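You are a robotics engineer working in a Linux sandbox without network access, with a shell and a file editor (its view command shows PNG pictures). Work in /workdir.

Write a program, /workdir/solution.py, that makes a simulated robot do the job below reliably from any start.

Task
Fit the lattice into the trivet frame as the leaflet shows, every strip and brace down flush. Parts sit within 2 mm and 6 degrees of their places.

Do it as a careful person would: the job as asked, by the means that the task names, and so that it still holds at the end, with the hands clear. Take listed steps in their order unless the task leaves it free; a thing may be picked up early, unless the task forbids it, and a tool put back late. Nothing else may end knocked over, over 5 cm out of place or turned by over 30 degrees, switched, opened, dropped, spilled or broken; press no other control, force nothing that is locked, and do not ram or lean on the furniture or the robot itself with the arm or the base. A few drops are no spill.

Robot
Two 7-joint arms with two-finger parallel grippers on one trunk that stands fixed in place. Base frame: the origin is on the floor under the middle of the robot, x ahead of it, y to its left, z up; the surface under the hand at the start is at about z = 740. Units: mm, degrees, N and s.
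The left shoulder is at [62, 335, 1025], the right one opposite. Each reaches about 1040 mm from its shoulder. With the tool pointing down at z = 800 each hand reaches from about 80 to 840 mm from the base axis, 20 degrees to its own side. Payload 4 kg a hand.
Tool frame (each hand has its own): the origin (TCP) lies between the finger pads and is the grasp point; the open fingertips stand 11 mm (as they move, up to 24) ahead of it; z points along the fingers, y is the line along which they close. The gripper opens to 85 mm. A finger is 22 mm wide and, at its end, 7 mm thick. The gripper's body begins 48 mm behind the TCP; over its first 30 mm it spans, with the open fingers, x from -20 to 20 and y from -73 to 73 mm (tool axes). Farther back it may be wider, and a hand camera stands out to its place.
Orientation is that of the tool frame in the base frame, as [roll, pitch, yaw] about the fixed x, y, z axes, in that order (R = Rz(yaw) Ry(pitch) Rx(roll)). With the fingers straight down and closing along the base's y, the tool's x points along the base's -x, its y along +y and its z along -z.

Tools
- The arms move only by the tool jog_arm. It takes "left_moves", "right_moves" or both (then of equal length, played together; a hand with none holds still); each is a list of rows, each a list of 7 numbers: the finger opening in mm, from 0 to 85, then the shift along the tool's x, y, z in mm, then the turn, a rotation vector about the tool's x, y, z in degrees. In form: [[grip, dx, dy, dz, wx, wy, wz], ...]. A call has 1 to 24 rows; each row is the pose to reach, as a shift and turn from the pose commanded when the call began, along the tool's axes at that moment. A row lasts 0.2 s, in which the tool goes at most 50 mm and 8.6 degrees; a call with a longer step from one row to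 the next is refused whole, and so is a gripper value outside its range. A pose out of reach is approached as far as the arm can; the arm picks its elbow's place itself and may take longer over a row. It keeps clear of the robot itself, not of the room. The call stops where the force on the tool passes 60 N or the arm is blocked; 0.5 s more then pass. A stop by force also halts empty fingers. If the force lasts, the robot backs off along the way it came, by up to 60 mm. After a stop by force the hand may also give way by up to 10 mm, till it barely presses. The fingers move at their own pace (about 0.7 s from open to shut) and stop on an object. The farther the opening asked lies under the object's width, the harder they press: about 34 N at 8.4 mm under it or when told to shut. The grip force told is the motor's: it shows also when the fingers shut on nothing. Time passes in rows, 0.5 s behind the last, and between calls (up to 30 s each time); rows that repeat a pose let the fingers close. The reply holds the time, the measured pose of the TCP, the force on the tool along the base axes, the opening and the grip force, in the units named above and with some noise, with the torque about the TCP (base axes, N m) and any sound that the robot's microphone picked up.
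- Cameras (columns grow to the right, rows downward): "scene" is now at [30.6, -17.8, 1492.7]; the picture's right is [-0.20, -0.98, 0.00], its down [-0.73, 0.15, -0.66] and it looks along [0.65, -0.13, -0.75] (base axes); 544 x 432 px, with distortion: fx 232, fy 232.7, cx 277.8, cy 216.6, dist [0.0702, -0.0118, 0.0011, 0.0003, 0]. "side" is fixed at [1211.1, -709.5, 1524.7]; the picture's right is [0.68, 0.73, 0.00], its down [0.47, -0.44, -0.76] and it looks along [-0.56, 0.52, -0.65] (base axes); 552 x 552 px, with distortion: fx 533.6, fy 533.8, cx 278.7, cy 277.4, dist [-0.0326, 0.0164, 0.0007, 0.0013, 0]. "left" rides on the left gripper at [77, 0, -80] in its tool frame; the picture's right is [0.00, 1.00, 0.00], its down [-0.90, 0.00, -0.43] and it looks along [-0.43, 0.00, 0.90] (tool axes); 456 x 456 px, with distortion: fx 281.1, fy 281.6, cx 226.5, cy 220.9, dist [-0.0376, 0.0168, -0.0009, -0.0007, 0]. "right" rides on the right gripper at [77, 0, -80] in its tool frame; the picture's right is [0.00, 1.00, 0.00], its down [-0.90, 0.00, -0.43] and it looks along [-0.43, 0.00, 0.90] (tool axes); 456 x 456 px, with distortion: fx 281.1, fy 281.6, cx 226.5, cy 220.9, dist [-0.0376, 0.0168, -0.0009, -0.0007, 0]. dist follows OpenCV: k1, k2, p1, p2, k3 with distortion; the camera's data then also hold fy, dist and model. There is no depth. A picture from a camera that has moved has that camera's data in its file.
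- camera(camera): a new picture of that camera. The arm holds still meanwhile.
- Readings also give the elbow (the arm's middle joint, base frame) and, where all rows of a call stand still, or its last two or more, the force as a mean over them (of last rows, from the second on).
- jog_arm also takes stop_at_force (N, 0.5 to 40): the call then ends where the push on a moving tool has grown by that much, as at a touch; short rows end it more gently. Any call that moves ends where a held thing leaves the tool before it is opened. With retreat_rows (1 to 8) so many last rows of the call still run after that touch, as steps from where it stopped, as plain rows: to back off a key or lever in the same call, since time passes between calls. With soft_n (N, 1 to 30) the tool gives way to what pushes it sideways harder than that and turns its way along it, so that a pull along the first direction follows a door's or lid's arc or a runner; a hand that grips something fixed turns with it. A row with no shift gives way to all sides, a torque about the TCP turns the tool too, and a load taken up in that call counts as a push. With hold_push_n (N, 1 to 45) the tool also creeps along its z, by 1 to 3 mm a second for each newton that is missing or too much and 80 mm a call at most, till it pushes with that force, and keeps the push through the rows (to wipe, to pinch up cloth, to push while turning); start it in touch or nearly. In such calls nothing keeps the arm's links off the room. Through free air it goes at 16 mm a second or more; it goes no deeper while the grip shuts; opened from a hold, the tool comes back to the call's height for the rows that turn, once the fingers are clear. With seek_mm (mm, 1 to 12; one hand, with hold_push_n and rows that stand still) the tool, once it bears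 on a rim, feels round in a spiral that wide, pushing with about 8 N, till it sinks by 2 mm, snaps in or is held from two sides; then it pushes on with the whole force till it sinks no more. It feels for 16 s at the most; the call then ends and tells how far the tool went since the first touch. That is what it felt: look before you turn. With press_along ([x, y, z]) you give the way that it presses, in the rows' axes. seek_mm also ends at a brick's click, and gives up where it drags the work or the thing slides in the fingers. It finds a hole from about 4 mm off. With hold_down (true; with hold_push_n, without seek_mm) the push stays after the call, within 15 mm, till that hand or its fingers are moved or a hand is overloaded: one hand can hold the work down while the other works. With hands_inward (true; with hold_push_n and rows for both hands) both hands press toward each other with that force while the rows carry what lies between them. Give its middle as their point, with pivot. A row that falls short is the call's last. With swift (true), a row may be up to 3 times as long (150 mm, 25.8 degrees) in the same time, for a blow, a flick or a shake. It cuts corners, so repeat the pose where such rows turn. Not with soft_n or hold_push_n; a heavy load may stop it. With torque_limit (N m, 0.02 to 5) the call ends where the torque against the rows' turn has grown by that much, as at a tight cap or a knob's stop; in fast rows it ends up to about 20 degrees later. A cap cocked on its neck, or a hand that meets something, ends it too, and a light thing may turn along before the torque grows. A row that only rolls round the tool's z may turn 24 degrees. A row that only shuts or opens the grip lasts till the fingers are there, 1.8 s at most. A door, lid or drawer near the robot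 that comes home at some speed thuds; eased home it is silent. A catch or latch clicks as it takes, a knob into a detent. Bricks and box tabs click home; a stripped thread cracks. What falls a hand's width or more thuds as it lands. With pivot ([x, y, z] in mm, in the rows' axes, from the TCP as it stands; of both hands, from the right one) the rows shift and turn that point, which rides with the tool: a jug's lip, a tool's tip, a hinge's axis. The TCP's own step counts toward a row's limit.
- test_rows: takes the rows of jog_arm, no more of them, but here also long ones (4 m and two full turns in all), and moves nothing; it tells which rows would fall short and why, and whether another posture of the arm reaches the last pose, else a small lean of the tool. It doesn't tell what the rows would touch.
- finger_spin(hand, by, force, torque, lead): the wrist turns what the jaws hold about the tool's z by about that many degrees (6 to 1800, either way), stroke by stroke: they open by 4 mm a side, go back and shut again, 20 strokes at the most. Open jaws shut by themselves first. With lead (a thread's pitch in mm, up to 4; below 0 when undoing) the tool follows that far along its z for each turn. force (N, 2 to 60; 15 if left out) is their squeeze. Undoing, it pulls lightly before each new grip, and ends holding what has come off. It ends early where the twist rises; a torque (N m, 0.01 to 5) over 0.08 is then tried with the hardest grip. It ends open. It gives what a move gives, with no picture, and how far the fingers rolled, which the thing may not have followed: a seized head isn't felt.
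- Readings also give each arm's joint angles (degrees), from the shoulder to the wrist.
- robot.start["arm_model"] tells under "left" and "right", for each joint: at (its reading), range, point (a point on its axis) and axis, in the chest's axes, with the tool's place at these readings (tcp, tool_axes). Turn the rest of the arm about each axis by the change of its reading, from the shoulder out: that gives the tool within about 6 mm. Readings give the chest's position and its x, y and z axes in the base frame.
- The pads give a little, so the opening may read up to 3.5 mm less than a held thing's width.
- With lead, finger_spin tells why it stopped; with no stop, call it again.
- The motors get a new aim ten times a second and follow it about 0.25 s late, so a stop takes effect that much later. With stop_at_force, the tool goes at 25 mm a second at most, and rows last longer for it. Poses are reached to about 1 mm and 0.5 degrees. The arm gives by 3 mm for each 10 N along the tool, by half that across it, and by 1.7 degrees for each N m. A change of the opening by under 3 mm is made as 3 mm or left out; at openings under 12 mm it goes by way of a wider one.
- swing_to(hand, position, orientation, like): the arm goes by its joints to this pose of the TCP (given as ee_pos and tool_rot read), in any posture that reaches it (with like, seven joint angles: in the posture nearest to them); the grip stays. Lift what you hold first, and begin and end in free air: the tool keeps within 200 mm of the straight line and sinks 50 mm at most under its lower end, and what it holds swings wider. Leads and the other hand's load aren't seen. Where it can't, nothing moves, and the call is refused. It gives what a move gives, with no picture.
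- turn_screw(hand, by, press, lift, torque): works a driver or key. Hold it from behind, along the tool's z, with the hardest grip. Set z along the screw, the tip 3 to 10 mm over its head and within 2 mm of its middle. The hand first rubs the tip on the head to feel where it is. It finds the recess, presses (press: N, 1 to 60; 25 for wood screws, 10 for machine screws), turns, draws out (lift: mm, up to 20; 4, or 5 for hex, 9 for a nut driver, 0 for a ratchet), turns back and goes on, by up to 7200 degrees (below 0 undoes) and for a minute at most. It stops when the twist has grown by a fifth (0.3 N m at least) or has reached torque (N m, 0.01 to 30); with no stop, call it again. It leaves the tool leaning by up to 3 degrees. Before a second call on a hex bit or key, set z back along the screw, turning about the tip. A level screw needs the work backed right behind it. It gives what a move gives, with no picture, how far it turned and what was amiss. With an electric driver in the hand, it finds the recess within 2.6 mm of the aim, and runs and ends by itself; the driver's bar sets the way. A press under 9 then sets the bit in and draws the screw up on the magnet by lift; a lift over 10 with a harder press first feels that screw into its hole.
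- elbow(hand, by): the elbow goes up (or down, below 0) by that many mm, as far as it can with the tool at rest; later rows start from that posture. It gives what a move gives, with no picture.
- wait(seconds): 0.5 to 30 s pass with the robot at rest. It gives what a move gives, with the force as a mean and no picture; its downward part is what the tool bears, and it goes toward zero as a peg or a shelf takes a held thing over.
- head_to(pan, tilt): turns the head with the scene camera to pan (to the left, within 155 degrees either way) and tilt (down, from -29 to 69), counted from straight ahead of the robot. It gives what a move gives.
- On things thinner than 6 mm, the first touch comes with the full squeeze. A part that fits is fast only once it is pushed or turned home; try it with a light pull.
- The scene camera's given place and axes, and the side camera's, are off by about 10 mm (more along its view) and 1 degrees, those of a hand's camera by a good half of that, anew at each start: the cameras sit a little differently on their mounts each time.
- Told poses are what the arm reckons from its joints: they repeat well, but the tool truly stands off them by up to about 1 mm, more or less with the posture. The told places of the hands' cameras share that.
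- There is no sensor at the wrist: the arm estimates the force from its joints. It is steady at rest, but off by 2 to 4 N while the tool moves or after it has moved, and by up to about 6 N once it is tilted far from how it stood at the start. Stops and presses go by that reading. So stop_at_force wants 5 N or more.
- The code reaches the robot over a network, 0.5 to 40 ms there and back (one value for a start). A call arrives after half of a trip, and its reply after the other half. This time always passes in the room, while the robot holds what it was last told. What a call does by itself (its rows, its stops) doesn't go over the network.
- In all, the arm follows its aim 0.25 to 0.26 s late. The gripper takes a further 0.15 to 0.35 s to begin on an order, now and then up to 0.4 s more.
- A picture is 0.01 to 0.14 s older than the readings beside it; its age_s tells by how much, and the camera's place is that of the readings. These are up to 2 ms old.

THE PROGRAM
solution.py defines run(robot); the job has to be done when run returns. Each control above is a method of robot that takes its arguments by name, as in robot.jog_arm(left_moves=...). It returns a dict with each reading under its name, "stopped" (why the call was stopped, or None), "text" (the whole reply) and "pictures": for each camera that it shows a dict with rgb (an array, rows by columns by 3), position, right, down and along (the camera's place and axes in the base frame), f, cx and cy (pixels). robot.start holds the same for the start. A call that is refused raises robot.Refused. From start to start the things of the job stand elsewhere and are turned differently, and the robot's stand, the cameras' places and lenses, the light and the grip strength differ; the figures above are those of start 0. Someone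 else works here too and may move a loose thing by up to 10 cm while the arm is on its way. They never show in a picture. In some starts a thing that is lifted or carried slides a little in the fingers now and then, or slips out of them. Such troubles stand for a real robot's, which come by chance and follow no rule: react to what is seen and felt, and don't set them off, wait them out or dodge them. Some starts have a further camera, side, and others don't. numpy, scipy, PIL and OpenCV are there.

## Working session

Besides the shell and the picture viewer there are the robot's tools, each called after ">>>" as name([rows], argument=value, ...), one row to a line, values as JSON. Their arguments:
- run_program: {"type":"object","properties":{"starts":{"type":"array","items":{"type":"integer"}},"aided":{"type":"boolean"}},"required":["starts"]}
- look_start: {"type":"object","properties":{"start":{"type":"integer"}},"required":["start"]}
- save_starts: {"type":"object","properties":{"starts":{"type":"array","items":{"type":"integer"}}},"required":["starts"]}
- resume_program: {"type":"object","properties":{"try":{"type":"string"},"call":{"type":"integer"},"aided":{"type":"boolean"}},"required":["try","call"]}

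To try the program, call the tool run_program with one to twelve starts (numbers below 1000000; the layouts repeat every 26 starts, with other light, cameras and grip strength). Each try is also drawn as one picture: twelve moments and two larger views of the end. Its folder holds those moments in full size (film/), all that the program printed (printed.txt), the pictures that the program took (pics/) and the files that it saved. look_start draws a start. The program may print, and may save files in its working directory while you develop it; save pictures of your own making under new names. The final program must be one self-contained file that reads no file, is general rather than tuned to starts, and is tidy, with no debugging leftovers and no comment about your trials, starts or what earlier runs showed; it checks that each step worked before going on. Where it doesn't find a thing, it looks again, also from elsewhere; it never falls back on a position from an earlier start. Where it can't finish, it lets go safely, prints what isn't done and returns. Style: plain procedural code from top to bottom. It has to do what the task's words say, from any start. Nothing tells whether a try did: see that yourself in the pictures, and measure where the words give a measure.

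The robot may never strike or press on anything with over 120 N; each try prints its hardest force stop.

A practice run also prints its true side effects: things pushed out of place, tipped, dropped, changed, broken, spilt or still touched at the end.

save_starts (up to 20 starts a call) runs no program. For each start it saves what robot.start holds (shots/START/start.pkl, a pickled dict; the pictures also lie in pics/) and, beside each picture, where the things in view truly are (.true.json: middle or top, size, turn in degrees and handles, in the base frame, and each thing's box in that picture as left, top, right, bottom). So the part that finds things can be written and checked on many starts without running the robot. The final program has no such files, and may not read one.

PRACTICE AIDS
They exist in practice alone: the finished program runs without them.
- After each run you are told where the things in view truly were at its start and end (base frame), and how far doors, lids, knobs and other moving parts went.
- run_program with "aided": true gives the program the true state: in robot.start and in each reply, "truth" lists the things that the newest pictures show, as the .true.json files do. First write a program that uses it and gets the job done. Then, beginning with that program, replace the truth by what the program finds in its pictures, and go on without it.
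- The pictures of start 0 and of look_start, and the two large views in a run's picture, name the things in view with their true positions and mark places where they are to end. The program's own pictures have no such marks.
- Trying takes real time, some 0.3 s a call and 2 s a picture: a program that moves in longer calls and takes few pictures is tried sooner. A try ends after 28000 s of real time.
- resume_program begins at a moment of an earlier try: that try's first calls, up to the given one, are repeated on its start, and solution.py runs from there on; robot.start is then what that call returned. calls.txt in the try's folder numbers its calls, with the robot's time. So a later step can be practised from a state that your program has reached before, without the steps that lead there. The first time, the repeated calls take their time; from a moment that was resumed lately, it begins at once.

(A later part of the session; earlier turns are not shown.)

```bash
cd /workdir && cat dev/f_act.py
```

```text
# ---------------------------------------------------------------- handling the parts

# A part goes in one end first, tilted by TILT and shifted lengthwise by LEAD (before and after that
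# end is in). At LAST_ENTRY over its seat it passes the last edge; from WELL_IN on it can be let go.
TILT = {"bearer": 1.5, "cross": 1.5, "brace": 5.0}
LAST_ENTRY = {"bearer": 18.0, "cross": 9.0, "brace": 18.0}
WELL_IN = {"bearer": 12.0, "cross": 5.0, "brace": 13.0}
LEAD = {"bearer": (-1.2, 0.5), "cross": (0.0, 0.0), "brace": (-2.0, 0.4)}


def shift(job, hand, goal, step=12.0, **options):
    """A straight move that must not meet anything."""
    stopped = slide(job, hand, goal, step, **options)
    if stopped:
        raise Trouble(f"the {hand} hand was stopped: {stopped}")


def lower_until(job, hand, lag, steps):
    """Goes down in steps of 1 mm, that many at most, till the tool lags that far behind its aim."""
    free = job.read[hand + "_ee_pos"][2] - job.aim[hand][2, 3]
    for _ in range(steps):
        shift(job, hand, raised(job.aim[hand], -1.0))
        if job.read[hand + "_ee_pos"][2] - job.aim[hand][2, 3] - free > lag:
            return


def close_on(job, hand, width):
    """Shuts the fingers, and tells whether something of that width is between them.

    A part that is taken by its narrow edges gets a light squeeze: a hard one makes it jump out.
    """
    asked = width - 3 if width > 15 else 0.0
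    found = set_opening(job, hand, asked)
    if job.read[hand + "_finger_force"] < 10:
        found = set_opening(job, hand, asked)
    log("  closed", found, width, brief(job, hand))
    return max(width - 3.5, asked + 1.5) < found < width + 2


def fit_held(job, hand, views, slipped=True):
    """Fits the held part in the views; with `slipped`, also where it may have slid between the fingers."""
    part = job.held[hand]
    tool = views[0].tool if views[0].hand == hand else tool_pose(job, hand)
    loose = np.abs(part.pose[1, :3]) < 0.7
    doubt = np.r_[np.where(loose, 2.5, 1.5), np.where(loose, 0.6, 3.0)]
    edges, tip = SHAPES[part.kind]["edges"], fingertip(part.width)
    fits = []
    for sag, slip, turn in grid((0, 4), (0, -4, 4), (0, -6, 6)):
        guess = pose((slip, 0, tip - 5 + sag), (0, turn, 0)) @ pose((0, 0, 5 - tip)) @ part.pose
        x, y, z = apply(guess, edges[:, :3]).T
        off_pads = (np.abs(x) > 13) | (z > tip + 1.5) | (np.abs(y) < part.width / 2 - 1.5)
        shape = dict(SHAPES[part.kind], edges=edges[off_pads])
        found = search_pose(job, views, shape, tool @ guess, doubt * 0.7)
        fits.append(fit_pose(job, views, shape, found, doubt, about=tool @ guess))
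        if fits[0].support > 0.8 or not slipped:
            break
    best = max(fits, key=evidence)
    if best.support < 0.8 or best.count < 0.8 * fits[0].count or evidence(best) < evidence(fits[0]) + 10:
        best = fits[0]
    best.in_hand = inv(tool) @ best.pose
    log("  held", [v.n for v in views], round(best.support, 2), best.count, offset(part.pose, best.in_hand), *(("first", round(fits[0].support, 2), fits[0].count) if best is not fits[0] else ()))
    return best


def last_look(job, hand, part):
    """Where a loose part lies just now. If it has gone from its place, the bench has to be searched anew."""
    view = look(job, hand)
    blockers = np.vstack([grown(fixed_things(job), -0.3), loose_things(job, part)])
    level = np.abs(part.pose[2, :3]) < 0.7
    doubt = np.r_[np.where(level, 2.0, 0.3), np.where(level, 0.3, 1.5)]
    found = search_pose(job, [view], SHAPES[part.kind], part.pose, doubt, blockers)
    fit = fit_pose(job, [view], SHAPES[part.kind], found, doubt, blockers, about=part.pose)
    moved = offset(part.pose, fit.pose)
    log("  last look", view.n, round(fit.support, 2), fit.count, moved)
    job.last_seen = part.pose[:3, 3]
    if fit.support < 0.6 or norm(moved[:3]) > 5 or norm(moved[3:]) > 5:
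        job.searched = False
        raise Trouble(f"a {part.kind} is no longer where it was")
    return fit.pose


def nudge(job, part):
    """Draws a part that no grip can take to a better place, with the shut fingertips on top of it."""
    forget(job, part)
    job.last_seen = part.pose[:3, 3]
    hand, goal, moves = plan_nudge(job, part)
    log("NUDGE", part.kind, part.pose[:3, 3], hand, *moves, to_stance(goal))
    make_room(job, hand, [goal] + [pose(move) @ goal for move in moves])
    job.opening[hand] = 45.0
    travel(job, hand, backed(goal, BACK))
    goal = pose(last_look(job, hand, part)[:3, 3] - part.pose[:3, 3]) @ goal
    set_opening(job, hand, 0.0)
    shift(job, hand, raised(goal, 4))
    lower_until(job, hand, 2.5, 10)
    log("  bearing", job.read[hand + "_ee_pos"][2] - goal[2, 3], brief(job, hand))
    job.last_seen, start = job.last_seen + 0.3 * moves[0], job.aim[hand]
    for move in moves:
        shift(job, hand, pose(move) @ start, 5.0, stop_at_force=25)
    log("  drawn", job.read[hand + "_ee_pos"][2] - goal[2, 3], brief(job, hand), offset(job.aim[hand], tool_pose(job, hand)))
    shift(job, hand, raised(job.aim[hand], 8))
    shift(job, hand, backed(job.aim[hand], BACK))
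    if on_frame(job, part):
        note_drift(job)


def pick_up(job, plan):
    """Picks a loose part up, after a last look that it still lies there."""
    hand, part, grips = plan.hand, plan.part, GRIPS[plan.part.kind]
    width = grips.width[plan.grip]
    log("PICK", part.kind, part.pose[:3, 3], hand, round(plan.cost, 1), width, offset(np.eye(4), plan.pose), plan.spare)
    job.opening[hand] = min(85.0, width + 40)
    above = backed(part.pose @ plan.pose, BACK)
    make_room(job, hand, [above, part.pose @ plan.pose])
    job.misses.append((width, grips.to_floor[plan.grip]))
    travel(job, hand, above)
    goal = last_look(job, hand, part) @ plan.pose
    job.opening[hand] = width + plan.spare
    shift(job, hand, backed(goal, 25))
    correct_aim(job, hand)
    shift(job, hand, raised(goal, 2.0 * grips.to_floor[plan.grip]), 6.0)
    forget(job, part)
    if grips.to_floor[plan.grip]:
        lower_until(job, hand, 0.7, 5)
        log("  floor", job.aim[hand][2, 3] - goal[2, 3], job.read[hand + "_ee_pos"][2] - goal[2, 3], brief(job, hand))
    if not close_on(job, hand, width):
        set_opening(job, hand, width + plan.spare)
        shift(job, hand, backed(goal, BACK))
        raise Trouble(f"the fingers missed a {part.kind}")
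    job.misses.pop()
    miss = offset(goal, tool_pose(job, hand))
    in_hand = pose((-miss[0], 0, -miss[2])) @ inv(grips.poses[plan.grip])
    job.held[hand] = Thing(kind=part.kind, pose=in_hand, width=width, passes=0, failures=0)
    lifts = np.array([raised(job.aim[hand], 60), backed(job.aim[hand], 60), raised(backed(job.aim[hand], 25), 40)])
    carried = arm_boxes(job, hand, lifts, width)
    ease = np.minimum(room_in_joints(job, hand, lifts) + 4, 0) + clearance(carried, surroundings(job)) + (0.5, 0, 0)
    shift(job, hand, lifts[ease.argmax()])


def put_down(job, hand):
    """Lays the held part on a free spot of the bench."""
    part = job.held[hand]
    for P in plan_rest(job, hand):
        goal = P @ inv(part.pose)
        make_room(job, hand, [goal])
        poses = plan_route(job, hand, raised(goal, 45))
        if poses is not None:
            break
    else:
        raise Trouble("no free spot was found on the bench")
    log("PUT DOWN", P[:3, 3])
    follow(job, hand, poses)
    shift(job, hand, raised(goal, 5))
    lower_until(job, hand, 1.0, 10)
    job.held[hand], job.last_seen = None, P[:3, 3]
    set_opening(job, hand, part.width + SPARE)
    shift(job, hand, backed(job.aim[hand], BACK))


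def hand_over(job, giver, slots):
    """Passes the held part to the other hand, which takes it so that it can go on."""
    part, taker = job.held[giver], OTHER[giver]
    grips = GRIPS[part.kind]
    placing = placing_costs(job, part.kind, slots)
    for _ in range(3):
        costs = taking_costs(part.kind, giver, inv(part.pose), part.width, placing)
        if np.isinf(costs).all():
            return put_down(job, giver)
        meeting, grip = plan_meeting(job, giver, costs)
        log("HAND OVER", giver, meeting[:3, 3], meeting[:3, 2], offset(np.eye(4), grips.poses[grip]), round(costs[grip], 1))
        make_room(job, giver, [meeting])
        travel(job, giver, meeting)
        job.opening[taker] = 60.0
        travel(job, taker, backed(tool_pose(job, giver) @ part.pose @ grips.poses[grip], BACK))
        own = fit_held(job, giver, [look(job, giver)])
        expected = part.pose
        if own.support > 0.7:
            part.pose = own.in_hand
        fit = fit_held(job, giver, [look(job, taker)], slipped=False)
        if fit.support > 0.6:
            part.pose = fit.in_hand
        slip = offset(expected, part.pose)
        if max(own.support, fit.support) > 0.6 and norm(slip[:3]) < 5 and norm(slip[3:]) < 6:
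            break
    else:
        return put_down(job, giver)
    goal = tool_pose(job, giver) @ part.pose @ grips.poses[grip]
    job.opening[taker] = grips.width[grip] + SPARE
    shift(job, taker, backed(goal, 35))
    correct_aim(job, taker)
    shift(job, taker, goal, 8.0)
    if not close_on(job, taker, grips.width[grip]):
        set_opening(job, taker, grips.width[grip] + SPARE)
        shift(job, taker, backed(goal, BACK))
        part.passes += 1
        raise Trouble(f"the {taker} hand missed the {part.kind}")
    job.held[giver] = None
    job.held[taker] = Thing(kind=part.kind, pose=inv(grips.poses[grip]), width=grips.width[grip],
                            passes=part.passes + 1, failures=part.failures)
    set_opening(job, giver, part.width + SPARE - 4)
    shift(job, giver, backed(job.aim[giver], BACK))


# ---------------------------------------------------------------- working on the frame

def fit_work(job, view, blockers=None):
    """Fits the frame, with what sits in it, in one view."""
    shape = work_shape(job)
    found = search_pose(job, [view], shape, job.frame, (1.5, 1.5, 0.6, 0.05, 0.05, 0.7), blockers)
    return fit_pose(job, [view], shape, found, (3, 3, 0.8, 0.08, 0.08, 1.5), blockers, about=job.frame)


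def aligned(job, views, frame, cover=None):
    """The views that show the frame, each corrected so that it shows it just at the given pose."""
    kept = []
    for view in views:
        fit = fit_work(job, view, cover)
        if fit.support > 0.6:
            view.told = frame @ inv(fit.pose) @ view.told
            kept.append(view)
    return kept


def note_frame(job, T):
    turn = (heading(T) - heading(job.frame) + 45) % 90 - 45
    job.frame = pose(np.r_[T[:2, 3], job.bench], (0, 0, heading(job.frame) + turn))


def check_frame(job):
    """Looks where the frame lies now, also farther round if it has been moved. Returns the views."""
    hand = min(HANDS, key=lambda hand: 1000 * bool(job.held[hand]) - SIDE[hand] * job.frame[1, 3])
    park(job, OTHER[hand])
    views = []
    for distance, dx, dy in ((240, 0, 0), (340, 0, 0), (320, -60, 120), (320, -60, -120), (320, 100, 0)):
        view = look_at(job, hand, job.frame[:3, 3] + (dx, dy, RIM), distance)
        if view:
            views.append(view)
            fit = fit_work(job, view)
            found = None if fit.support > 0.8 else find_frame(job, [view], 0.5)
            if found:
                known = job.frame
                note_frame(job, found.pose)
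                fit, job.frame = fit_work(job, view), known
            log("  frame", view.n, round(fit.support, 2), offset(job.frame, fit.pose))
            if fit.support > 0.7:
                note_frame(job, fit.pose)
                return views
    raise Trouble("the frame was not found")


def note_drift(job):
    """Looks how far a hand has taken the frame along, so that it can be slid back in the end."""
    expected = job.frame
    check_frame(job)
    job.dragged = job.dragged + job.frame[:3, 3] - expected[:3, 3]


def drag_frame(job, goal):
    """Slides the frame over the bench, holding it by its rim."""
    check_frame(job)
    cost, hand, grip = plan_drag(job, goal)
    log("DRAG", job.frame[:3, 3], goal[:3, 3], hand, cost, grip[:3, 3])
    if np.isinf(cost):
        raise Trouble("no hand can slide the frame")
    job.opening[hand] = 14 + SPARE
    make_room(job, hand, [job.frame @ grip, goal @ grip])
    travel(job, hand, backed(job.frame @ grip, 40))
    fit = fit_work(job, look(job, hand))
    if fit.support < 0.65 or norm(offset(job.frame, fit.pose)[:3]) > 4:
        raise Trouble("the frame is no longer where it was")
    shift(job, hand, job.frame @ grip, 8.0)
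    if close_on(job, hand, 14):
        start = job.aim[hand]
        slide(job, hand, goal @ inv(job.frame) @ start, 8.0)
        log("  dragged", brief(job, hand), offset(job.aim[hand], tool_pose(job, hand)))
        job.dragged = job.dragged + job.aim[hand][:3, 3] - start[:3, 3]
        note_frame(job, job.aim[hand] @ inv(start) @ job.frame)
    set_opening(job, hand, 14 + SPARE)
    shift(job, hand, backed(job.aim[hand], 50))
    note_drift(job)


def sight_over(job, hand, watching):
    """Measures the held part against the frame under it. Returns the frame's pose as this hand sees it."""
    part = job.held[hand]
    views = [look(job, hand)]
    cover = grown(placed(views[0].tool, part_box(part)), 3)
    work = fit_work(job, views[0], cover)
    log("  work", round(work.support, 2), work.count, offset(job.frame, work.pose))
    if work.support < 0.6:
        raise Trouble("the frame is no longer where it was")
    note_frame(job, work.pose)
    if watching:
        views += aligned(job, [look(job, OTHER[hand])], work.pose, cover)
    fit = fit_held(job, hand, views)
    if fit.support < 0.55 - 0.08 * part.failures:
        part.failures += 1
        raise Trouble(f"the {part.kind} does not sit in the fingers as it should")
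    part.pose = fit.in_hand
    return work.pose


def wiggle_rows(size):
    """Offsets along and across a part, 1 mm apart, round a loop that wide."""
    corners = np.array([(0, 0), (-0.7, 0), (-0.7, 1), (-0.7, -1), (0.7, -1), (0.7, 1), (0.7, 0), (0, 0)]) * size
    counts = np.ceil(norm(np.diff(corners, axis=0), axis=1)).astype(int)
    return np.vstack([np.linspace(a, b, count + 1)[1:] for a, b, count in zip(corners, corners[1:], counts)])


def work_in(job, hand, seat, lowest):
    """Feels the held part down to `lowest` over its seat, one end first, wiggling it wherever it bears on an edge.

    Returns the height over the seat at which it came to rest.
    """
    part = job.held[hand]
    kind, half = part.kind, HALF[part.kind][0]
    dip = half * np.sin(np.radians(TILT[kind]))

    def tool_at(end, height, along=0.0, aside=0.0, pivot=0.0):
        tilted = np.clip((height + dip - LAST_ENTRY[kind] + 5) / 3, 0, 1)
        lead = LEAD[kind][int(height - dip < 15.5)] * tilted
        turn = (0, end * TILT[kind] * tilted, -end * pivot * np.degrees(aside / half))
        T = seat @ pose((end * (lead + along), aside * (1 - pivot), height - 9), turn) @ pose(9 * UP) @ inv(part.pose)
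        T[2, 3] = np.round(T[2, 3] - level) + level
        return T

    def lag():
        return job.read[hand + "_ee_pos"][2] - job.aim[hand][2, 3] - free

    level = job.aim[hand][2, 3]
    tilts = np.array([tool_at(end, 10 + dip) if kind == "cross" else tool_at(end, 18) for end in (1, -1)])
    ease = np.minimum(room_in_joints(job, hand, tilts), 10) + clearance(placed(tilts, HAND_BODY), leaflet_boxes(job), 20.0)
    end = (1, -1)[ease.argmax()]
    height = np.ceil(20 + dip)
    shift(job, hand, tool_at(end, height + 2), 3.0)
    shift(job, hand, tool_at(end, height), 3.0)
    free = job.read[hand + "_ee_pos"][2] - job.aim[hand][2, 3]
    trace = []
    while height > (lowest or -4):
        near_edge = min(abs(height - 18), abs(height - LAST_ENTRY[kind])) < dip + 2.5
        height -= 1 if near_edge or height < lowest + 3 else 2
        shift(job, hand, tool_at(end, height), 3.0)
        trace.append(f"{height:.0f}:{lag():.1f}")
        for attempt, size in enumerate((1.3, 1.5, 2.0, 2.0, 3.0, 3.0)):
            if lag() < 1.1 or height + lag() < lowest + (1.0, 2.5)[attempt > 0]:
                break
            pivot = 0.5 * ((height < LAST_ENTRY[kind]) != attempt % 2)
            jog(job, hand, [tool_at(end, height, along, aside, pivot) for along, aside in wiggle_rows(size)])
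            trace.append(f"w{lag():.1f}")
        if lag() > 1.5:
            break
    log("  trace", *trace)
    return height + lag()


def release_height(job, hand, slot):
    """How high over its seat the held part has to be let go, as it sits in the fingers now."""
    part = job.held[hand]
    height = seat_costs(job, hand, part.kind, inv(part.pose)[None], [slot], 1.0)[1][0, 0]
    if np.isinf(height):
        raise Trouble(f"the {part.kind} has slid too far in the fingers")
    return height


def insert(job, hand, slot, seat):
    """Puts the held part into its slot and lets go of it."""
    part, watcher = job.held[hand], OTHER[hand]
    part.pose = part.pose @ inv(seat) @ slot.pose
    log("INSERT", part.kind, hand, slot.pose[:2, 3])
    down = job.frame @ slot.pose @ inv(part.pose)
    make_room(job, hand, [raised(down, 50), down])
    travel(job, hand, raised(down, 50))
    low = raised(job.frame @ slot.pose, 35)
    sweep = np.vstack(arm_boxes(job, hand, np.array([down, backed(down, 65)]), 60.0))
    watching = go_to_see(job, watcher, part_points(part.kind, low), 200, side_directions(low, 0.9), avoid=sweep)
    frame = sight_over(job, hand, watching)
    release_height(job, hand, slot)
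    shift(job, hand, raised(frame @ slot.pose @ inv(part.pose), 28))
    correct_aim(job, hand)
    frame = sight_over(job, hand, watching)
    lowest = release_height(job, hand, slot)
    height = work_in(job, hand, frame @ slot.pose, lowest)
    if height > WELL_IN[part.kind]:
        part.failures += 1
        shift(job, hand, raised(job.aim[hand], 50 - height), 4.0)
        raise Trouble(f"the {part.kind} did not go in")
    if lowest == 0:
        shift(job, hand, raised(job.aim[hand], 1.0))
    job.held[hand], slot.filled, job.misses = None, True, []
    set_opening(job, hand, part.width + 8)
    shift(job, hand, backed(job.aim[hand], 20), 5.0)
    job.opening[hand] = 60.0
    shift(job, hand, backed(job.aim[hand], 45))
    place = job.frame @ slot.pose
    views = [look(job, hand)]
    if watching:
        views.append(look(job, watcher))
    elif go_to_see(job, hand, part_points(part.kind, place), 170, side_directions(place, 0.8)):
        views.append(look(job, hand))
    fit = fit_seated(job, slot, aligned(job, views, job.frame, grown(placed(place, SHAPES[slot.kind]["solid"]), 1.5)))
    log("  seated", [v.n for v in views], lowest, round(height, 1), round(fit.support, 2), fit.proud)
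    if fit.support < 0.7 or fit.proud.max() > 2.5:
        make_flush(job, [slot])


def fit_seated(job, slot, views):
    """Fits the part that sits in a slot, and tells how far its two ends stand proud."""
    shape, place, half = SHAPES[slot.kind], job.frame @ slot.pose, HALF[slot.kind][0]
    others = Thing(slots=[other for other in job.slots if other is not slot])
    blockers = grown(placed(job.frame, work_shape(others)["solid"]), -0.2)
    swing = np.degrees(1.5 / half)
    fits = []
    for height in (0, 4, 8):
        guess = raised(place, height)
        found = search_pose(job, views, shape, guess, (0.4, 0.3, 1.5, 0.5, swing, swing / 5), blockers)
        fits.append(fit_pose(job, views, shape, found, (0.5, 0.4, 4, 1, 2 * swing, swing / 3), blockers, about=guess))
    fit = max(fits, key=lambda fit: fit.support + 0.05 * (fit is fits[0]))
    fit.proud = apply(inv(place) @ fit.pose, [(-half, 0, 0), (half, 0, 0)])[:, 2]
    return fit


def press(job, slot, proud):
    """Presses the part in a slot down with the shut fingertips, near the end that stands higher."""
    along = HALF[slot.kind][0] * np.clip(np.diff(proud)[0] / 3, -0.6, 0.6)
    cost, hand, goal = plan_touch(job, apply(job.frame @ slot.pose, [(along, 0, 9)]), surroundings(job))
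    if np.isinf(cost):
        raise Trouble(f"no hand can press the {slot.kind} down")
    height = int(proud.max()) + 4
    log("PRESS", slot.kind, slot.pose[:2, 3], hand, along)
    make_room(job, hand, [goal])
    set_opening(job, hand, 0.0)
    travel(job, hand, raised(goal, 45))
    shift(job, hand, raised(goal, height))
    lower_until(job, hand, 6.0, height + 6)
    log("  pressed", job.read[hand + "_ee_pos"][2] - goal[2, 3], brief(job, hand))
    shift(job, hand, raised(goal, 70))


def make_flush(job, slots):
    """Looks at seated parts from all round and presses down what stands proud. What isn't in its slot counts as lost."""
    for limit in (1.0, 1.0, 1.8):
        check_frame(job)
        views = aligned(job, circle_frame(job), job.frame)
        fits = [(slot, fit_seated(job, slot, views)) for slot in slots]
        log("FLUSH", len(views), *[f"{fit.support:.2f}{fit.proud.round(1)}" for _, fit in fits])
        faults = [(slot, fit) for slot, fit in fits if fit.support < 0.6 or fit.proud.max() > limit]
        if not faults:
            return
        for slot, fit in faults:
            if fit.support > 0.6 and limit == 1.0:
                press(job, slot, fit.proud)
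                continue
            pinned = slot.kind != "brace" and any(other.filled and other.step > slot.step for other in job.slots)
            if not pinned:
                slot.filled, job.last_seen = False, fit.pose[:3, 3]
            slot.failures += 1
            raise Trouble(f"a {slot.kind} is not down in its slot")
```

```bash
cd /workdir && cat dev/g_run.py dev/dbg.py; cat dev/mk.sh dev/res.sh dev/ed.py
```

```text
# ---------------------------------------------------------------- the job

MOST_MOVES, MOST_TROUBLES_IN_A_ROW = 200, 12


def new_job(robot):
    job = Thing(robot=robot, read={}, bench=BENCH, frame=None, leaflet=None, boards=[], loose=[], clutter=np.zeros((0, 3)),
                slots=build_slots(), last_seen=None, searched=False, reachable_at=None, dragged=np.zeros(3),
                misses=[], reviews=0, flush=False, white={}, mount_doubt=10.0, random=np.random.default_rng(0),
                mount={hand: np.eye(4) for hand in HANDS}, held={hand: None for hand in HANDS},
                opening={hand: 85.0 for hand in HANDS},
                shoulder={hand: np.array([60.0, 330.0 * SIDE[hand], 1025.0]) for hand in HANDS})
    take_readings(job, robot.start)
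    job.aim = {hand: tool_pose(job, hand) for hand in HANDS}
    job.eye = {hand: inv(job.aim[hand]) @ told_pose(robot.start["pictures"][hand]) for hand in HANDS}
    return job


def next_slots(job):
    """The open slots of the leaflet's first step that isn't done yet."""
    empty = [slot for slot in job.slots if not slot.filled]
    return [slot for slot in empty if slot.step == empty[0].step]


def fallen_in(job):
    """A loose part that stands in an open slot, with that slot; None if there is none."""
    for part in job.loose:
        for slot, seat in seats_of([slot for slot in job.slots if slot.kind == part.kind and not slot.filled]):
            miss = np.abs(offset(job.frame @ seat, part.pose))
            if slot.failures < 2 and (miss < (2.5, 2, 5, 8, np.degrees(6 / HALF[part.kind][0]), 4)).all():
                return part, slot
    return None


def advance(job, slots):
    """Takes the next step toward filling one of the slots."""
    for hand, part in job.held.items():
        if part:
            if part.failures > 2 or part.passes > 3:
                return put_down(job, hand)
            costs = seat_costs(job, hand, part.kind, inv(part.pose)[None], slots, 0.6)[0][0]
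            if np.isinf(costs).all():
                return hand_over(job, hand, slots)
            slot, seat = seats_of(slots)[costs.argmin()]
            return insert(job, hand, slot, seat)
    if not job.searched:
        search_bench(job, 0 if job.reachable_at is None else 30)
        job.searched, job.last_seen = True, None
    elif job.last_seen is not None and lacking(job):
        point, job.last_seen = job.last_seen, None
        search_near(job, point)
    elif found := fallen_in(job):
        part, slot = found
        forget(job, part)
        slot.filled = True
        make_flush(job, [slot])
    elif job.reachable_at is None or norm(job.frame[:3, 3] - job.reachable_at) > 20:
        place = plan_frame_place(job)
        if place is not None:
            drag_frame(job, place)
        job.reachable_at = (job.frame if place is None else place)[:3, 3]
    else:
        fetch(job, slots)


def fetch(job, slots):
    """Picks a part up for one of the slots, or first moves one that can't be picked up. One that lies on the frame comes first."""
    parts = [part for part in job.loose if part.kind == slots[0].kind]
    parts = [part for part in parts if on_frame(job, part)] or parts
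    plan = plan_fetch(job, slots, parts)
    if plan and len(job.misses) < 3:
        pick_up(job, plan)
    elif parts:
        job.misses = job.misses[1:]
        nudge(job, plan.part if plan else parts[job.random.integers(len(parts))])
    else:
        job.searched = False
        raise Trouble(f"no {slots[0].kind} was found")


def slide_back(job):
    """Slides the frame back to where it was taken from, or as near to there as is clear."""
    for share in (1.0, 0.85, 0.7, 0.5):
        goal = pose(-share * job.dragged) @ job.frame
        if frame_way_clear(job, goal) and np.isfinite(plan_drag(job, goal)[0]):
            return drag_frame(job, goal)
    job.dragged = np.zeros(3)
    raise Trouble("the frame could not be slid back")


def rise(job, hand):
    """Gets a hand straight up into free air, without what it may have caught hold of."""
    if not job.held[hand] and job.opening[hand] == 0:
        set_opening(job, hand, min(85.0, job.read[hand + "_grip_width"] + 12))
    here = job.aim[hand]
    if here[2, 3] < job.bench + 95:
        slide(job, hand, raised(here, job.bench + 100 - here[2, 3]), 10.0)


def recover(job):
    """Gets the hands clear and looks where the frame is."""
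    for hand in HANDS:
        rise(job, hand)
    for hand in HANDS:
        unwind(job, hand)
    if job.mount_doubt == 0:
        check_frame(job)


def assemble(job):
    """Works through the leaflet's steps, and takes stock again after each one that goes wrong."""
    troubles, shaken = [], False
    for _ in range(MOST_MOVES):
        checkpoint(job)
        try:
            if shaken:
                shaken = False
                recover(job)
            elif job.mount_doubt > 0:
                get_bearings(job)
            elif slots := next_slots(job):
                advance(job, slots)
            elif not job.flush and job.reviews < 3:
                job.reviews += 1
                make_flush(job, job.slots)
                job.flush = True
            elif norm(job.dragged) > 25:
                slide_back(job)
            else:
                return
        except (Trouble, ValueError) as trouble:
            log("TROUBLE", trouble, "" if isinstance(trouble, Trouble) else "BUG " + __import__("traceback").format_exc())
            print(f"Trouble: {trouble}.")
            troubles.append(sum(slot.filled for slot in job.slots))
            shaken = True
            if troubles.count(troubles[-1]) >= MOST_TROUBLES_IN_A_ROW:
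                return


def let_go_here(job, hand):
    """Sets the held part down on whatever lies under the hand."""
    above = job.aim[hand]
    slide(job, hand, raised(above, job.bench - above[2, 3]), 10.0, stop_at_force=7)
    width, job.held[hand] = job.held[hand].width, None
    set_opening(job, hand, width + SPARE)
    slide(job, hand, above)


def clear_hands(job):
    """Lays down what is still held, and takes the hands away."""
    for step in (put_down, let_go_here, rise, park):
        for hand in HANDS:
            try:
                if job.held[hand] or step in (rise, park):
                    step(job, hand)
            except (Trouble, ValueError) as trouble:
                print(f"Trouble: {trouble}.")


def run(robot):
    job = new_job(robot)
    assemble(job)
    clear_hands(job)
    empty = [slot.kind for slot in job.slots if not slot.filled]
    if empty:
        print("Not done: still to fit are", ", ".join(f"{empty.count(kind)} x {kind}" for kind in HALF if kind in empty) + ".")
    elif not job.flush:
        print("Not done: all parts are in, but not all were seen to be flush.")
    else:
        print("Done: all strips and braces sit flush in the frame.")


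import pickle, time, os
np.set_printoptions(suppress=True, linewidth=220, precision=2, legacy='1.25')
_LOG = open('log.txt', 'w')
_N = [0]; _CALLS = [0]; _JOB = [None]
def log(*a):
    print(*a, file=_LOG, flush=True)
def keep(p):
    with open('views.pkl', 'ab') as f:
        pickle.dump(dict(p, rgb=cv2.imencode('.png', p['rgb'])[1]), f)
    _N[0] += 1
    return _N[0] - 1
_look = look
def look(job, hand):
    v = _look(job, hand)
    p = dict(v.picture); p['hand'] = hand; p['tag'] = __import__('sys')._getframe(1).f_code.co_name + '<' + __import__('sys')._getframe(2).f_code.co_name; p['state'] = {k: x for k, x in job.read.items() if k not in ('arm_model', 'text')}
    v.n = keep(p)
    return v
class Counting:
    def __init__(s, r): s.r = r; s.Refused = r.Refused; s.start = r.start
    def __getattr__(s, n):
        def call(**k):
            _CALLS[0] += 1
            return getattr(s.r, n)(**k)
        return call
_new_job = new_job
def new_job(robot):
    return _new_job(Counting(robot))
def checkpoint(job):
    for p in job.loose: p.views = [] if p.checked else p.views
    pickle.dump({k: v for k, v in vars(job).items() if k != 'robot'}, open(f'job{_CALLS[0]}.pkl', 'wb'))
    log('-- call', _CALLS[0], 't', job.read['clock'], 'cpu', round(time.process_time()), 'MB', __import__('resource').getrusage(0).ru_maxrss // 1024)
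def restore(robot, run, call):
    job = Thing(robot=Counting(robot), **pickle.load(open(f'/workdir/runs/{run}/job{call}.pkl', 'rb'))); _CALLS[0] = call
    job.misses = getattr(job, "misses", [])
    return job
def brief(job, h):
    r = job.read
    return f"F={r[h+'_contact_force']} w={r[h+'_grip_width']} ff={r[h+'_finger_force']}"
#!/bin/bash
cd /workdir/dev; cat [a-h]_*.py dbg.py "$@" > ../solution.py; python3 -m py_compile ../solution.py
#!/bin/bash
# usage: res.sh RUN CALL  -> solution.py that resumes from the saved job
cd /workdir
python3 - "$1" "$2" <<'P'
import sys,base64,zlib
run,call=sys.argv[1],int(sys.argv[2])
b=base64.b64encode(zlib.compress(open(f'/workdir/runs/{run}/job{call}.pkl','rb').read())).decode()
open('/workdir/dev/xr.py','w').write(f'''
import base64,zlib
def new_job(robot):
    job = Thing(robot=Counting(robot), **pickle.loads(zlib.decompress(base64.b64decode("{b}")))); _CALLS[0] = {call}
    fresh = dict(clutter=np.zeros((0,3)), misses=[], reviews=0, flush=False)
    for k, v in fresh.items():
        if not hasattr(job, k): setattr(job, k, v)
    return job
''')
P
bash dev/mk.sh xr.py $3
def sub(p,a,b,new):
    p='/workdir/dev/'+p; s=open(p).read(); assert s.count(a)==1,(a,s.count(a)); i=s.index(a); j=s.index(b,i+1) if b else len(s)
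    open(p,'w').write(s[:i]+new+s[j:])
def rep(p,old,new):
    p='/workdir/dev/'+p; s=open(p).read(); assert s.count(old)==1,(old,s.count(old)); open(p,'w').write(s.replace(old,new))
A,B,V,W,S,P,F,G='a_geo.py b_arm.py c_vis.py c_vis2.py d_scan.py e_plan.py f_act.py g_run.py'.split()
```

```bash
cd /workdir && cat dev/c_vis2.py dev/d_scan.py
```

```text
def square_frame(job, views):
    """Turns the frame's own axes so that x runs between the deep notches, which take the bearers."""
    marks = grid([89.0], (PITCH * np.array([-1, 0, 1])[:, None] + (-8, 0, 8)).ravel(), [14.0])
    depth = [[], []]
    for quarter in range(4):
        T = job.frame @ pose(turn=90 * quarter * UP)
        for view in views:
            at, shown = in_sight(job, view, apply(T, marks))
            facing = unit(apply(inv(T), view.told[:3, 3]) - marks)[:, 0] < -0.35
            light = sample(tint(view, (1, 0, 0)), at).reshape(3, 3)
            depth[quarter % 2] += list((light @ (0.5, -1, 0.5))[(shown & facing).reshape(3, 3).all(1)])
    log("notches", [(len(d), round(float(np.median(d)), 3)) for d in depth])
    if np.median(depth[1]) > np.median(depth[0]):
        job.frame = job.frame @ pose(turn=90 * UP)


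def learn_white(job, views):
    """Notes the bench's own colour as each camera sees it."""
    for hand in HANDS:
        colours = np.vstack([view.image[::4, ::4].reshape(-1, 3) for view in views if view.hand == hand])
        job.white[hand] = np.median(np.log(colours[colours[:, 1] >= np.percentile(colours[:, 1], 75)] + 20), 0)


def shade(job, view, weights):
    """A tint, counted from that of the bench."""
    return tint(view, weights) - np.float32(job.white[view.hand] @ weights)


def find_clutter(job, views):
    """Spots that the views show to be covered by the blue cloth, that they don't show, or that lie far out."""
    cloth = [np.float32(shade(job, view, WARMTH) < -CLOTH) for view in views]
    values, shown = top_view(job, views, cloth, job.bench + 10, 15.0)
    spots = area_points(15.0, job.bench)[0]
    return spots[(values > 0.4).ravel() | (shown == 0).ravel() | (np.abs(spots[:, 1] - job.frame[1, 3]) > 630)]


def board_likeness(job, view):
    """How much each pixel looks like a board: bluer than the bench, or darker and without a colour."""
    warm, green, light = (shade(job, view, mix) for mix in (WARMTH, GREENNESS, (0, 1, 0)))
    plain = np.clip((0.14 - np.maximum(np.abs(green), warm)) / 0.05, 0, 1) * (warm > -CLOTH)
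    return plain * (np.clip(-warm / 0.15, 0, 1) + np.clip(-light / 0.1 - 0.7, 0, 1))


def find_boards(job, views):
    """The blue-grey boards on which the parts come, as far as the views show them."""
    values = top_view(job, views, [board_likeness(job, view) for view in views], job.bench + 11, 4.0)[0]
    spots = area_points(4.0, job.bench)[0]

    def blank(image, T, half):
        image[(np.abs(apply(inv(T), spots)[:, :2]) < half).all(1).reshape(image.shape)] = 0

    blank(values, job.frame, 106)
    values = cv2.morphologyEx(values, cv2.MORPH_CLOSE, np.ones((5, 5)))
    boards = []
    for kind in ("strip board", "brace board"):
        half = SHAPES[kind]["half"]
        fits, left = [], values.copy()
        for _ in range(3):
            T = find_rectangle(job, left, np.ones_like(left), 4.0, half, 200, np.arange(0, 180, 5))[1]
            blank(left, T, half)
            near = nearest_views(job, views, T[:3, 3], 5)
            for turn, spread in grid((0, 90), (6, 15)):
                found = search_pose(job, near, SHAPES[kind], T @ pose(turn=(0, 0, turn)), (spread, spread, 0.3, 0.1, 0.1, 2))
                fits.append(fit_pose(job, near, SHAPES[kind], found, (5, 5, 0.3, 0.03, 0.03, 3)))
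        best = max(fits, key=lambda fit: fit.support * (fit.count > 300))
        log(kind, [round(float(f.support), 2) for f in fits], best.pose[:3, 3], heading(best.pose))
        if best.support > 0.48:
            boards.append(Thing(kind=kind, pose=pose(np.r_[best.pose[:2, 3], job.bench], (0, 0, heading(best.pose)))))
            blank(values, best.pose, half)
    return boards


# ---------------------------------------------------------------- finding the parts

CELL = 2.5
LEVELS = np.arange(2.0, 47, 4)


def nearest_views(job, views, point, count):
    """The views, `count` at most, that show a point from nearest."""
    around = point + grid([-25, 0, 25], [-25, 0, 25], [0])
    worth = [in_sight(job, view, around)[1].mean() / norm(view.told[:3, 3] - point) for view in views]
    return [views[i] for i in np.argsort(worth)[::-1][:count] if worth[i] > 0]


def wood_maps(job, views):
    """Maps, for strips and for braces, of how much unknown wood the views agree on over each spot of the bench.

    Long straight runs of the braces' colour are the bench's own edging, and are left out.
    """
    spots, size = area_points(CELL, job.bench)
    total = np.zeros((len(LEVELS), len(spots), 3), np.float32)
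    work = placed(job.frame, work_shape(job)["solid"][1:])
    known = np.vstack([grown(work, 1.2), grown(loose_things(job), 1.2), leaflet_boxes(job, 3)])
    for view in views:
        warm, red = shade(job, view, WARMTH), shade(job, view, REDNESS)
        glare = view.image[..., 0] > 243
        cherry = np.clip(np.maximum(red - 0.2, glare * (warm - 0.33)) / 0.1, 0, 1)
        free = open_pixels(job, view, np.vstack([known, view.other_arm]), 2) > 0.9
        warm = cv2.GaussianBlur(np.maximum(warm, 0), (0, 0), 1.0)
        pale = np.clip((cv2.morphologyEx(warm, cv2.MORPH_TOPHAT, np.ones((35, 35))) - 0.02) / 0.07, 0, 1)
        image = np.float32(np.dstack([pale * (1 - cherry), cherry, free]) * free[..., None])
        eye = inv(camera_pose(job, view))
        near = np.nonzero(in_sight(job, view, spots + 20 * UP, border=-30, hands=False)[1])[0]
        for level, height in enumerate(LEVELS if len(near) else ()):
            total[level, near] += sample(image, pixels(view, apply(eye, spots[near] + height * UP)))
    agreed = np.clip((total[..., :2] / np.maximum(total[..., 2:], 1.5) - 0.45) / 0.45, 0, 1)
    pale, cherry = agreed.reshape(len(LEVELS), *size, 2).transpose(3, 0, 1, 2)
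    edging = np.array([cv2.dilate(cv2.blur(cv2.dilate(level, np.ones((9, 5))), (1, 141)), np.ones((21, 5))) for level in cherry])
    return pale, cherry * (edging < 0.6)


def best_bar(wood, half):
    """Score, middle and heading of the bar of that half length that stands out most in a map."""
    size = int((half + 14) / CELL)
    around = grid(*[np.arange(-size, size + 1) * CELL] * 2, [0])
    best = (-np.inf, None, None)
    for turn in np.arange(0, 180, 180 / half):
        along, aside = np.abs(apply(pose(turn=(0, 0, -turn)), around)[:, :2]).T
        core = np.exp(-0.5 * (aside / 2.5) ** 2)
        inside = core * (along < half)
        beyond = core * (along > half + 4) * (along < half + 14)
        beside = (np.abs(aside - 15) < 2.5) * (along < half)
        kernel = inside / inside.sum() - 0.45 * beyond / beyond.sum() - 0.4 * beside / beside.sum()
        score = cv2.filter2D(wood, -1, np.float32(kernel.reshape(2 * size + 1, -1)), borderType=cv2.BORDER_CONSTANT)
        if score.max() > best[0]:
            best = (score.max(), AREA[0] + CELL * np.array(np.unravel_index(score.argmax(), score.shape)), turn)
    return best


def evidence(fit):
    return fit.count * (fit.support - 0.6)


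def settle(job, views, kind, T, spread, blockers):
    """Searches for a part near T and fits it. A fit that cuts into the bench or a board has no support."""
    T = search_pose(job, views, SHAPES[kind], T, spread, blockers)
    fit = fit_pose(job, views, SHAPES[kind], T, (5, 5, 5, 8, 5, 5), blockers)
    fit.kind = kind
    if clearance(part_box(fit)[None], flat_things(job))[0] < -3:
        fit.support = 0.0
    return fit


def identify(job, views, kinds, middle, turn, heights):
    """The best fit of a part of one of the kinds that lies about there, whichever side is up, level or aslant."""
    blockers = np.vstack([grown(fixed_things(job), -0.3), loose_things(job)])
    views = nearest_views(job, views, np.r_[middle, job.bench + 15], 4 if "brace" in kinds else 5)
    half, fits = HALF[kinds[0]][0], []
    swing = np.degrees(3 / half)
    for rises in ((0,), (-9, 9), (-18, 18)):
        fits += [settle(job, views, kinds[0], pose(np.r_[middle, job.bench + height], (0, 0, turn))
                        @ pose(turn=(0, np.degrees(np.arcsin(rise / half)), 0)) @ pose(turn=(roll, 0, 0)),
                        (3, 3, 3, 12, 1.3 * swing, 1.3 * swing), blockers)
                 for height, roll, rise in grid(heights, (0, 45, 90, 135), rises) if height > abs(rise)]
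        fits = sorted(fits, key=evidence)[-2:]
        fits += [settle(job, views, kind, fit.pose @ pose(turn=(roll, 0, 0)), (3, 0.7, 0.7, 4, swing / 2, swing / 3), blockers)
                 for fit in fits for kind in kinds for roll in ((0,) if kind == "brace" else (0, 180))]
        if max(fits, key=evidence).support > 0.8:
            break
    return max(fits, key=evidence)


def rested(job, views, fit, blockers):
    """The fit laid level on the surface under it, if the views bear that out."""
    up = fit.pose[2, :3]
    axis = np.abs(up).argmax()
    levels = job.bench + HALF[fit.kind][axis] + np.array([0, 11, 16.5, RIM])
    level = levels[np.abs(levels - fit.pose[2, 3]).argmin()]
    if axis == 0 or abs(up[axis]) < 0.96 or abs(up[0]) * HALF[fit.kind][0] > 2 or abs(level - fit.pose[2, 3]) > 2.5:
        return fit
    roll = 90 * np.round(np.degrees(np.arctan2(up[1], up[2])) / 90)
    T = pose(np.r_[fit.pose[:2, 3], level], (0, 0, heading(fit.pose))) @ pose(turn=(roll, 0, 0))
    doubt = np.array([3, 3, 3, 0.01, 0.01, 0.01])
    doubt[[axis, axis + 3]] = 0.01, 3
    laid = fit_pose(job, views, SHAPES[fit.kind], T, doubt, blockers)
    laid.kind = fit.kind
    return laid if laid.support > fit.support - 0.08 else fit


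def strip_kind(job, views, fit, blockers):
    """Tells a cross strip from an upturned bearer, and the other way round, by the step at its ends."""
    def ends(kind, T):
        edges = SHAPES[kind]["edges"]
        shape = dict(SHAPES[kind], edges=edges[np.abs(edges[:, 0]) > 87])
        seens = [seen_edges(job, view, shape, T, blockers) for view in views]
        found = [edge_offsets(seen, T, 1.5) for seen in seens if len(seen.points)]
        return sum((np.minimum(contrast / 25, 1) * (np.abs(miss) < 0.9) - 0.4).sum() for miss, contrast, _ in found)

    other = Thing(**vars(fit))
    other.kind, other.pose = "cross" if fit.kind == "bearer" else "bearer", fit.pose @ pose(turn=(180, 0, 0))
    log("   ends", [(f.kind, round(f.pose[2, 2]), round(float(ends(f.kind, f.pose)), 1)) for f in (fit, other)])
    return max((fit, other), key=lambda f: ends(f.kind, f.pose) + 2 * f.pose[2, 2])


def missing(job, kind):
    """How many parts of a kind are neither in place, nor in a hand, nor known to lie somewhere."""
    known = job.loose + [part for part in job.held.values() if part]
    return sum(slot.kind == kind and not slot.filled for slot in job.slots) - sum(part.kind == kind for part in known)


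def lacking(job):
    return sum(missing(job, kind) for kind in HALF) > 0


def find_parts(job, views):
    """Adds the parts that the views show, and that aren't known yet, to the loose ones."""
    spots, size = area_points(CELL, job.bench)

    def distances(middle, turn):
        return np.abs(apply(inv(pose(np.r_[middle, 0], (0, 0, turn))), spots)[:, :2]).T.reshape(2, *size)

    for kinds, wood in zip((("cross", "bearer"), ("brace",)), wood_maps(job, views)):
        half = HALF[kinds[0]][0]
        for _ in range(22):
            if sum(missing(job, kind) for kind in kinds) <= 0:
                break
            score, middle, turn = best_bar(np.minimum(wood.sum(0), 2.5) / 2.5, half)
            if score < 0.2:
                break
            along, aside = distances(middle, turn)
            profile = wood[:, (along < half) & (aside < 6)].mean(1)
            height = np.average(LEVELS, weights=profile ** 2 + 1e-9)
            fit = identify(job, views, kinds, middle, turn, [h for h in (5, 12, 20, 28, 35) if abs(h - height) < 12])
            apart = clearance(grown(part_box(fit), -2)[None], loose_things(job))[0] > 0
            log('  cand', round(score, 2), middle, round(turn), round(height), fit.kind, round(fit.support, 2), fit.count, fit.pose[:3, 3], apart)
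            wood[:, (along < half + 3) & (aside < 5)] = 0
            if fit.support > 0.72 and fit.count > 60 and apart:
                near = nearest_views(job, views, fit.pose[:3, 3], 3)
                job.loose.append(Thing(kind=fit.kind, pose=fit.pose, checked=False, views=near))
                along, aside = distances(fit.pose[:2, 3], heading(fit.pose))
                wood[:, (along < half + 5) & (aside < 6 + 7 * abs(fit.pose[2, 1]))] = 0


# ---------------------------------------------------------------- getting to know the bench

EYE = np.array([77.0, 0.0, -80.0])
AIM = unit(np.array([-0.23, 0.0, 1.0]))


def go_to_see(job, hand, points, distance, directions=(-UP,), facing=None, avoid=None):
    """Takes a hand's camera to about that distance from the points, looking in one of the directions, if it can."""
    points = np.atleast_2d(points)
    leans = np.arange(-48, 49, 8)
    stances = grid([0], [0], [0], leans, leans, np.arange(-180, 180, 15))
    stances = stances[norm(stances[:, 3:5], axis=1) < 50]
    T = from_stance(stances)
    T[:, :3, 3] = points.mean(0) - T[:, :3, :3] @ (EYE + distance * AIM)
    askew = norm((T[:, :3, :3] @ AIM)[:, None] - unit(np.array(directions, float)), axis=-1).min(1)
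    cost = 900 * askew + 0.3 * effort(job, hand, T)
    if facing is not None:
        cost += 3 * np.abs((stances[:, 5] - facing + 180) % 360 - 180)
    job.opening[hand] = 85.0
    other = np.vstack([arm_now(job, OTHER[hand]), boxes() if avoid is None else avoid])
    order = np.argsort(cost)
    order = order[room_in_joints(job, hand, T[order]) > 2][:900]
    things = np.vstack([surroundings(job), grown(other, 12)])
    order = order[clearance(arm_boxes(job, hand, T[order], 85.0), things, 20.0) > 15][:150]
    screens = np.vstack([hand_now(job, OTHER[hand]), leaflet_boxes(job)])
    for i in order:
        cost[i] += 700 * hidden(apply(T[i], EYE), points, np.vstack([screens, placed(T[i], finger_boxes(85.0))])).mean()
    for goal in T[order[np.argsort(cost[order])][:24:6]]:
        poses = plan_route(job, hand, goal)
        if poses is not None:
            follow(job, hand, poses)
            return True
    return False


def look_at(job, hand, *where):
    return look(job, hand) if go_to_see(job, hand, *where) else None


def upright(job, hand, point, twist):
    """The tool pose at a point, with the fingers down, that asks that angle of the wrist."""
    return from_stance(np.r_[point, 0, 0, posture(job, hand, from_stance(np.r_[point, 0, 0, 0]))[3] - twist])


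def go_high(job, hand, height):
    here = tool_pose(job, hand)
    slide(job, hand, raised(here, max(0.0, height - here[2, 3])))


def unwind(job, hand):
    """Swings an arm whose shoulder or wrist stands turned over into its usual posture, high above the bench."""
    joints = job.read[hand + "_joint angles"]
    if np.abs(joints[0:5:2]).max() < 120:
        return
    go_high(job, hand, 1100)
    roll = float(np.clip(joints[6], -135, 135))
    for x, y, z in grid((480, 400), (380, 480), (1150, 1220)):
        goal = upright(job, hand, (x, SIDE[hand] * y, z), SIDE[hand] * roll)
        turn = Rotation.from_matrix(goal[:3, :3]).as_euler("xyz", degrees=True)
        try:
            reply = job.robot.swing_to(hand=hand, position=goal[:3, 3].tolist(), orientation=turn.tolist(),
                                       like=[0, 30, 0, 80, 0, 80, roll])
        except job.robot.Refused as refusal:
            print(f"The {hand} arm can't swing that way: {refusal}")
            continue
        take_readings(job, reply)
        job.aim[hand] = tool_pose(job, hand)
        log("UNWIND", hand, joints, job.read[hand + "_joint angles"], offset(goal, job.aim[hand]), reply["stopped"])
        return


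def overview(job, scatter):
    """Pictures all round from high above the bench."""
    for hand in HANDS:
        go_high(job, hand, 1060)
    for hand in HANDS:
        unwind(job, hand)
    way = {hand: SIDE[hand] * np.copysign(1, job.read[hand + "_joint angles"][6]) for hand in HANDS}
    for hand in sorted(HANDS, key=lambda hand: -SIDE[hand] * job.read[hand + "_ee_pos"][1]):
        travel(job, hand, upright(job, hand, (480, SIDE[hand] * 380, 1060), 135 * way[hand]))
    views = []
    for hand in HANDS:
        for x, y, twist in ((560, 230, 130), (600, 200, 42), (600, 170, -48), (580, 290, -130)):
            spot = np.array([x, SIDE[hand] * y, 1060]) + job.random.uniform(-1, 1, 3) * (scatter, scatter, 0)
            travel(job, hand, upright(job, hand, spot, twist * way[hand]))
            views.append(look(job, hand))
    return views


def match_cameras(job, views):
    """Works out from views of the frame where it lies and how the cameras truly sit on the hands.

    Returns the number of cameras that show it; 0 if the views don't agree.
    """
    fits = [find_frame(job, [view]) for view in views]
    good = [(view, fit) for view, fit in zip(views, fits) if fit and fit.support > 0.85]
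    if not good:
        return 0
    mount, frame, misses = solve_mounts(job, *zip(*good))
    log("mount", [view.hand[0] for view, _ in good], misses.round(1), offset(np.eye(4), mount["left"]), offset(np.eye(4), mount["right"]), frame[:3, 3], heading(frame))
    if (misses > 6).sum() > len(misses) / 8:
        return 0
    job.mount, job.bench = mount, frame[2, 3]
    job.frame = pose(frame[:3, 3], (0, 0, heading(frame)))
    return len({view.hand for view, _ in good})


def circle_frame(job):
    """Close views of the frame from all sides, by both hands."""
    views = []
    for hand in HANDS:
        park(job, OTHER[hand])
        s = SIDE[hand]
        for facing, direction in ((90 * s, (0.3, -0.6 * s, -1)), (0, (0, 0, -1)),
                                  (-90 * s, (0.2, 0, -1)), (180, (0.7, -0.2 * s, -1))):
            views.append(look_at(job, hand, job.frame[:3, 3] + RIM * UP, 230, [direction], facing))
    return [view for view in views if view]


def survey(job, scatter=0.0):
    """Pictures from above of all the bench within reach."""
    views = []
    for hand in HANDS[::-1]:
        park(job, OTHER[hand])
        for row, y in enumerate(SIDE[hand] * np.array([70, 210, 350, 490])):
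            for x in (520, 660, 800)[::(-1) ** row]:
                views.append(look_at(job, hand, (x, y, job.bench) + job.random.normal(0, (scatter, scatter, 0)), 260))
    return [view for view in views if view]


def side_directions(T, slant):
    """Downward directions from which the faces of a part at T show."""
    across_it = unit(np.cross(UP, T[:3, 0]))
    return [side * slant * across_it - UP for side in (-1, 1)]


def part_points(kind, T):
    return apply(T, np.outer((-1, -0.7, 0.7, 1), HALF[kind] * (1, 0, 0)))


def nearer_hand(job, point):
    """The hand on the side of the point, with the other one out of its way."""
    hand = "left" if point[1] > 0 else "right"
    make_room(job, hand, [from_stance(np.r_[point[:2], job.bench + 120, 0, 0, turn]) for turn in (0, 120, 240)])
    return hand


def forget(job, part):
    job.loose = [other for other in job.loose if other is not part]


def inspect(job, part):
    """Takes a close look at a newly found part, to be sure of its kind and pose; forgets it if it isn't there."""
    hand = nearer_hand(job, part.pose[:3, 3])
    slant = 0.25 + 0.5 * abs(part.pose[2, 2])
    view = look_at(job, hand, part_points(part.kind, part.pose), 135 + 0.6 * HALF[part.kind][0], side_directions(part.pose, slant))
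    views = part.views + [view] * 2 if view else part.views
    blockers = np.vstack([grown(fixed_things(job), -0.3), loose_things(job, part)])
    swing = np.degrees(1.5 / HALF[part.kind][0])
    fit = max((settle(job, views, part.kind, part.pose @ pose(turn=(roll, 0, 0)), (1.5, 1, 1, 5, swing, swing), blockers)
               for roll in (-15, 0, 15)), key=evidence)
    fit = rested(job, views, fit, blockers)
    if fit.kind != "brace":
        fit = strip_kind(job, views, fit, blockers)
    log("inspect", fit.kind, fit.pose[:3, 3], round(heading(fit.pose), 1), fit.pose[2, :3], round(fit.support, 2), view and view.n)
    part.kind, part.pose, part.checked = fit.kind, fit.pose, True
    if fit.support < 0.6:
        forget(job, part)


def take_stock(job, views):
    """Finds and inspects the loose parts that the views show."""
    find_parts(job, views)
    for part in sorted(job.loose, key=lambda part: (part.pose[1, 3] > 0, part.pose[0, 3])):
        if not part.checked:
            inspect(job, part)


def get_bearings(job):
    """Finds the frame and the leaflet from high above, and then measures them and the cameras from near."""
    for scatter in (0, 25, 40, 60):
        views = overview(job, scatter)
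        cameras = match_cameras(job, views)
        if cameras:
            job.mount_doubt = 3.0 if cameras == 2 else 10.0
            job.leaflet = find_leaflet(job, views)
            if job.leaflet is not None:
                break
    else:
        raise Trouble("the frame or the leaflet was not found")
    for earlier in (views, [], []):
        close = circle_frame(job)
        if match_cameras(job, earlier + close) == 2:
            job.mount_doubt = 0.0
            leaflet = find_leaflet(job, views)
            job.leaflet = job.leaflet if leaflet is None else leaflet
            return square_frame(job, close)
        check_frame(job)
    raise Trouble("the frame could not be measured")


def search_bench(job, scatter):
    """Forgets the loose parts, and finds them and the boards anew."""
    job.loose = []
    for spread in (scatter, 30):
        views = survey(job, spread)
        learn_white(job, views)
        job.boards, job.clutter = max(find_boards(job, views), job.boards, key=len), find_clutter(job, views)
        take_stock(job, views)
        if len(job.boards) == 2 and not lacking(job):
            return


def search_near(job, point):
    """Looks for missing parts round a point, in rings that widen, and at last all over the bench."""
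    views = []
    for radius in (60, 150):
        for angle in np.radians((45, 135, 225, 315)) + radius / 115:
            spot = np.r_[point[:2] + radius * np.array([np.cos(angle), np.sin(angle)]), job.bench]
            views.append(look_at(job, nearer_hand(job, point), spot, 240))
        take_stock(job, [view for view in views if view])
        if not lacking(job):
            return
    search_bench(job, 30)
```

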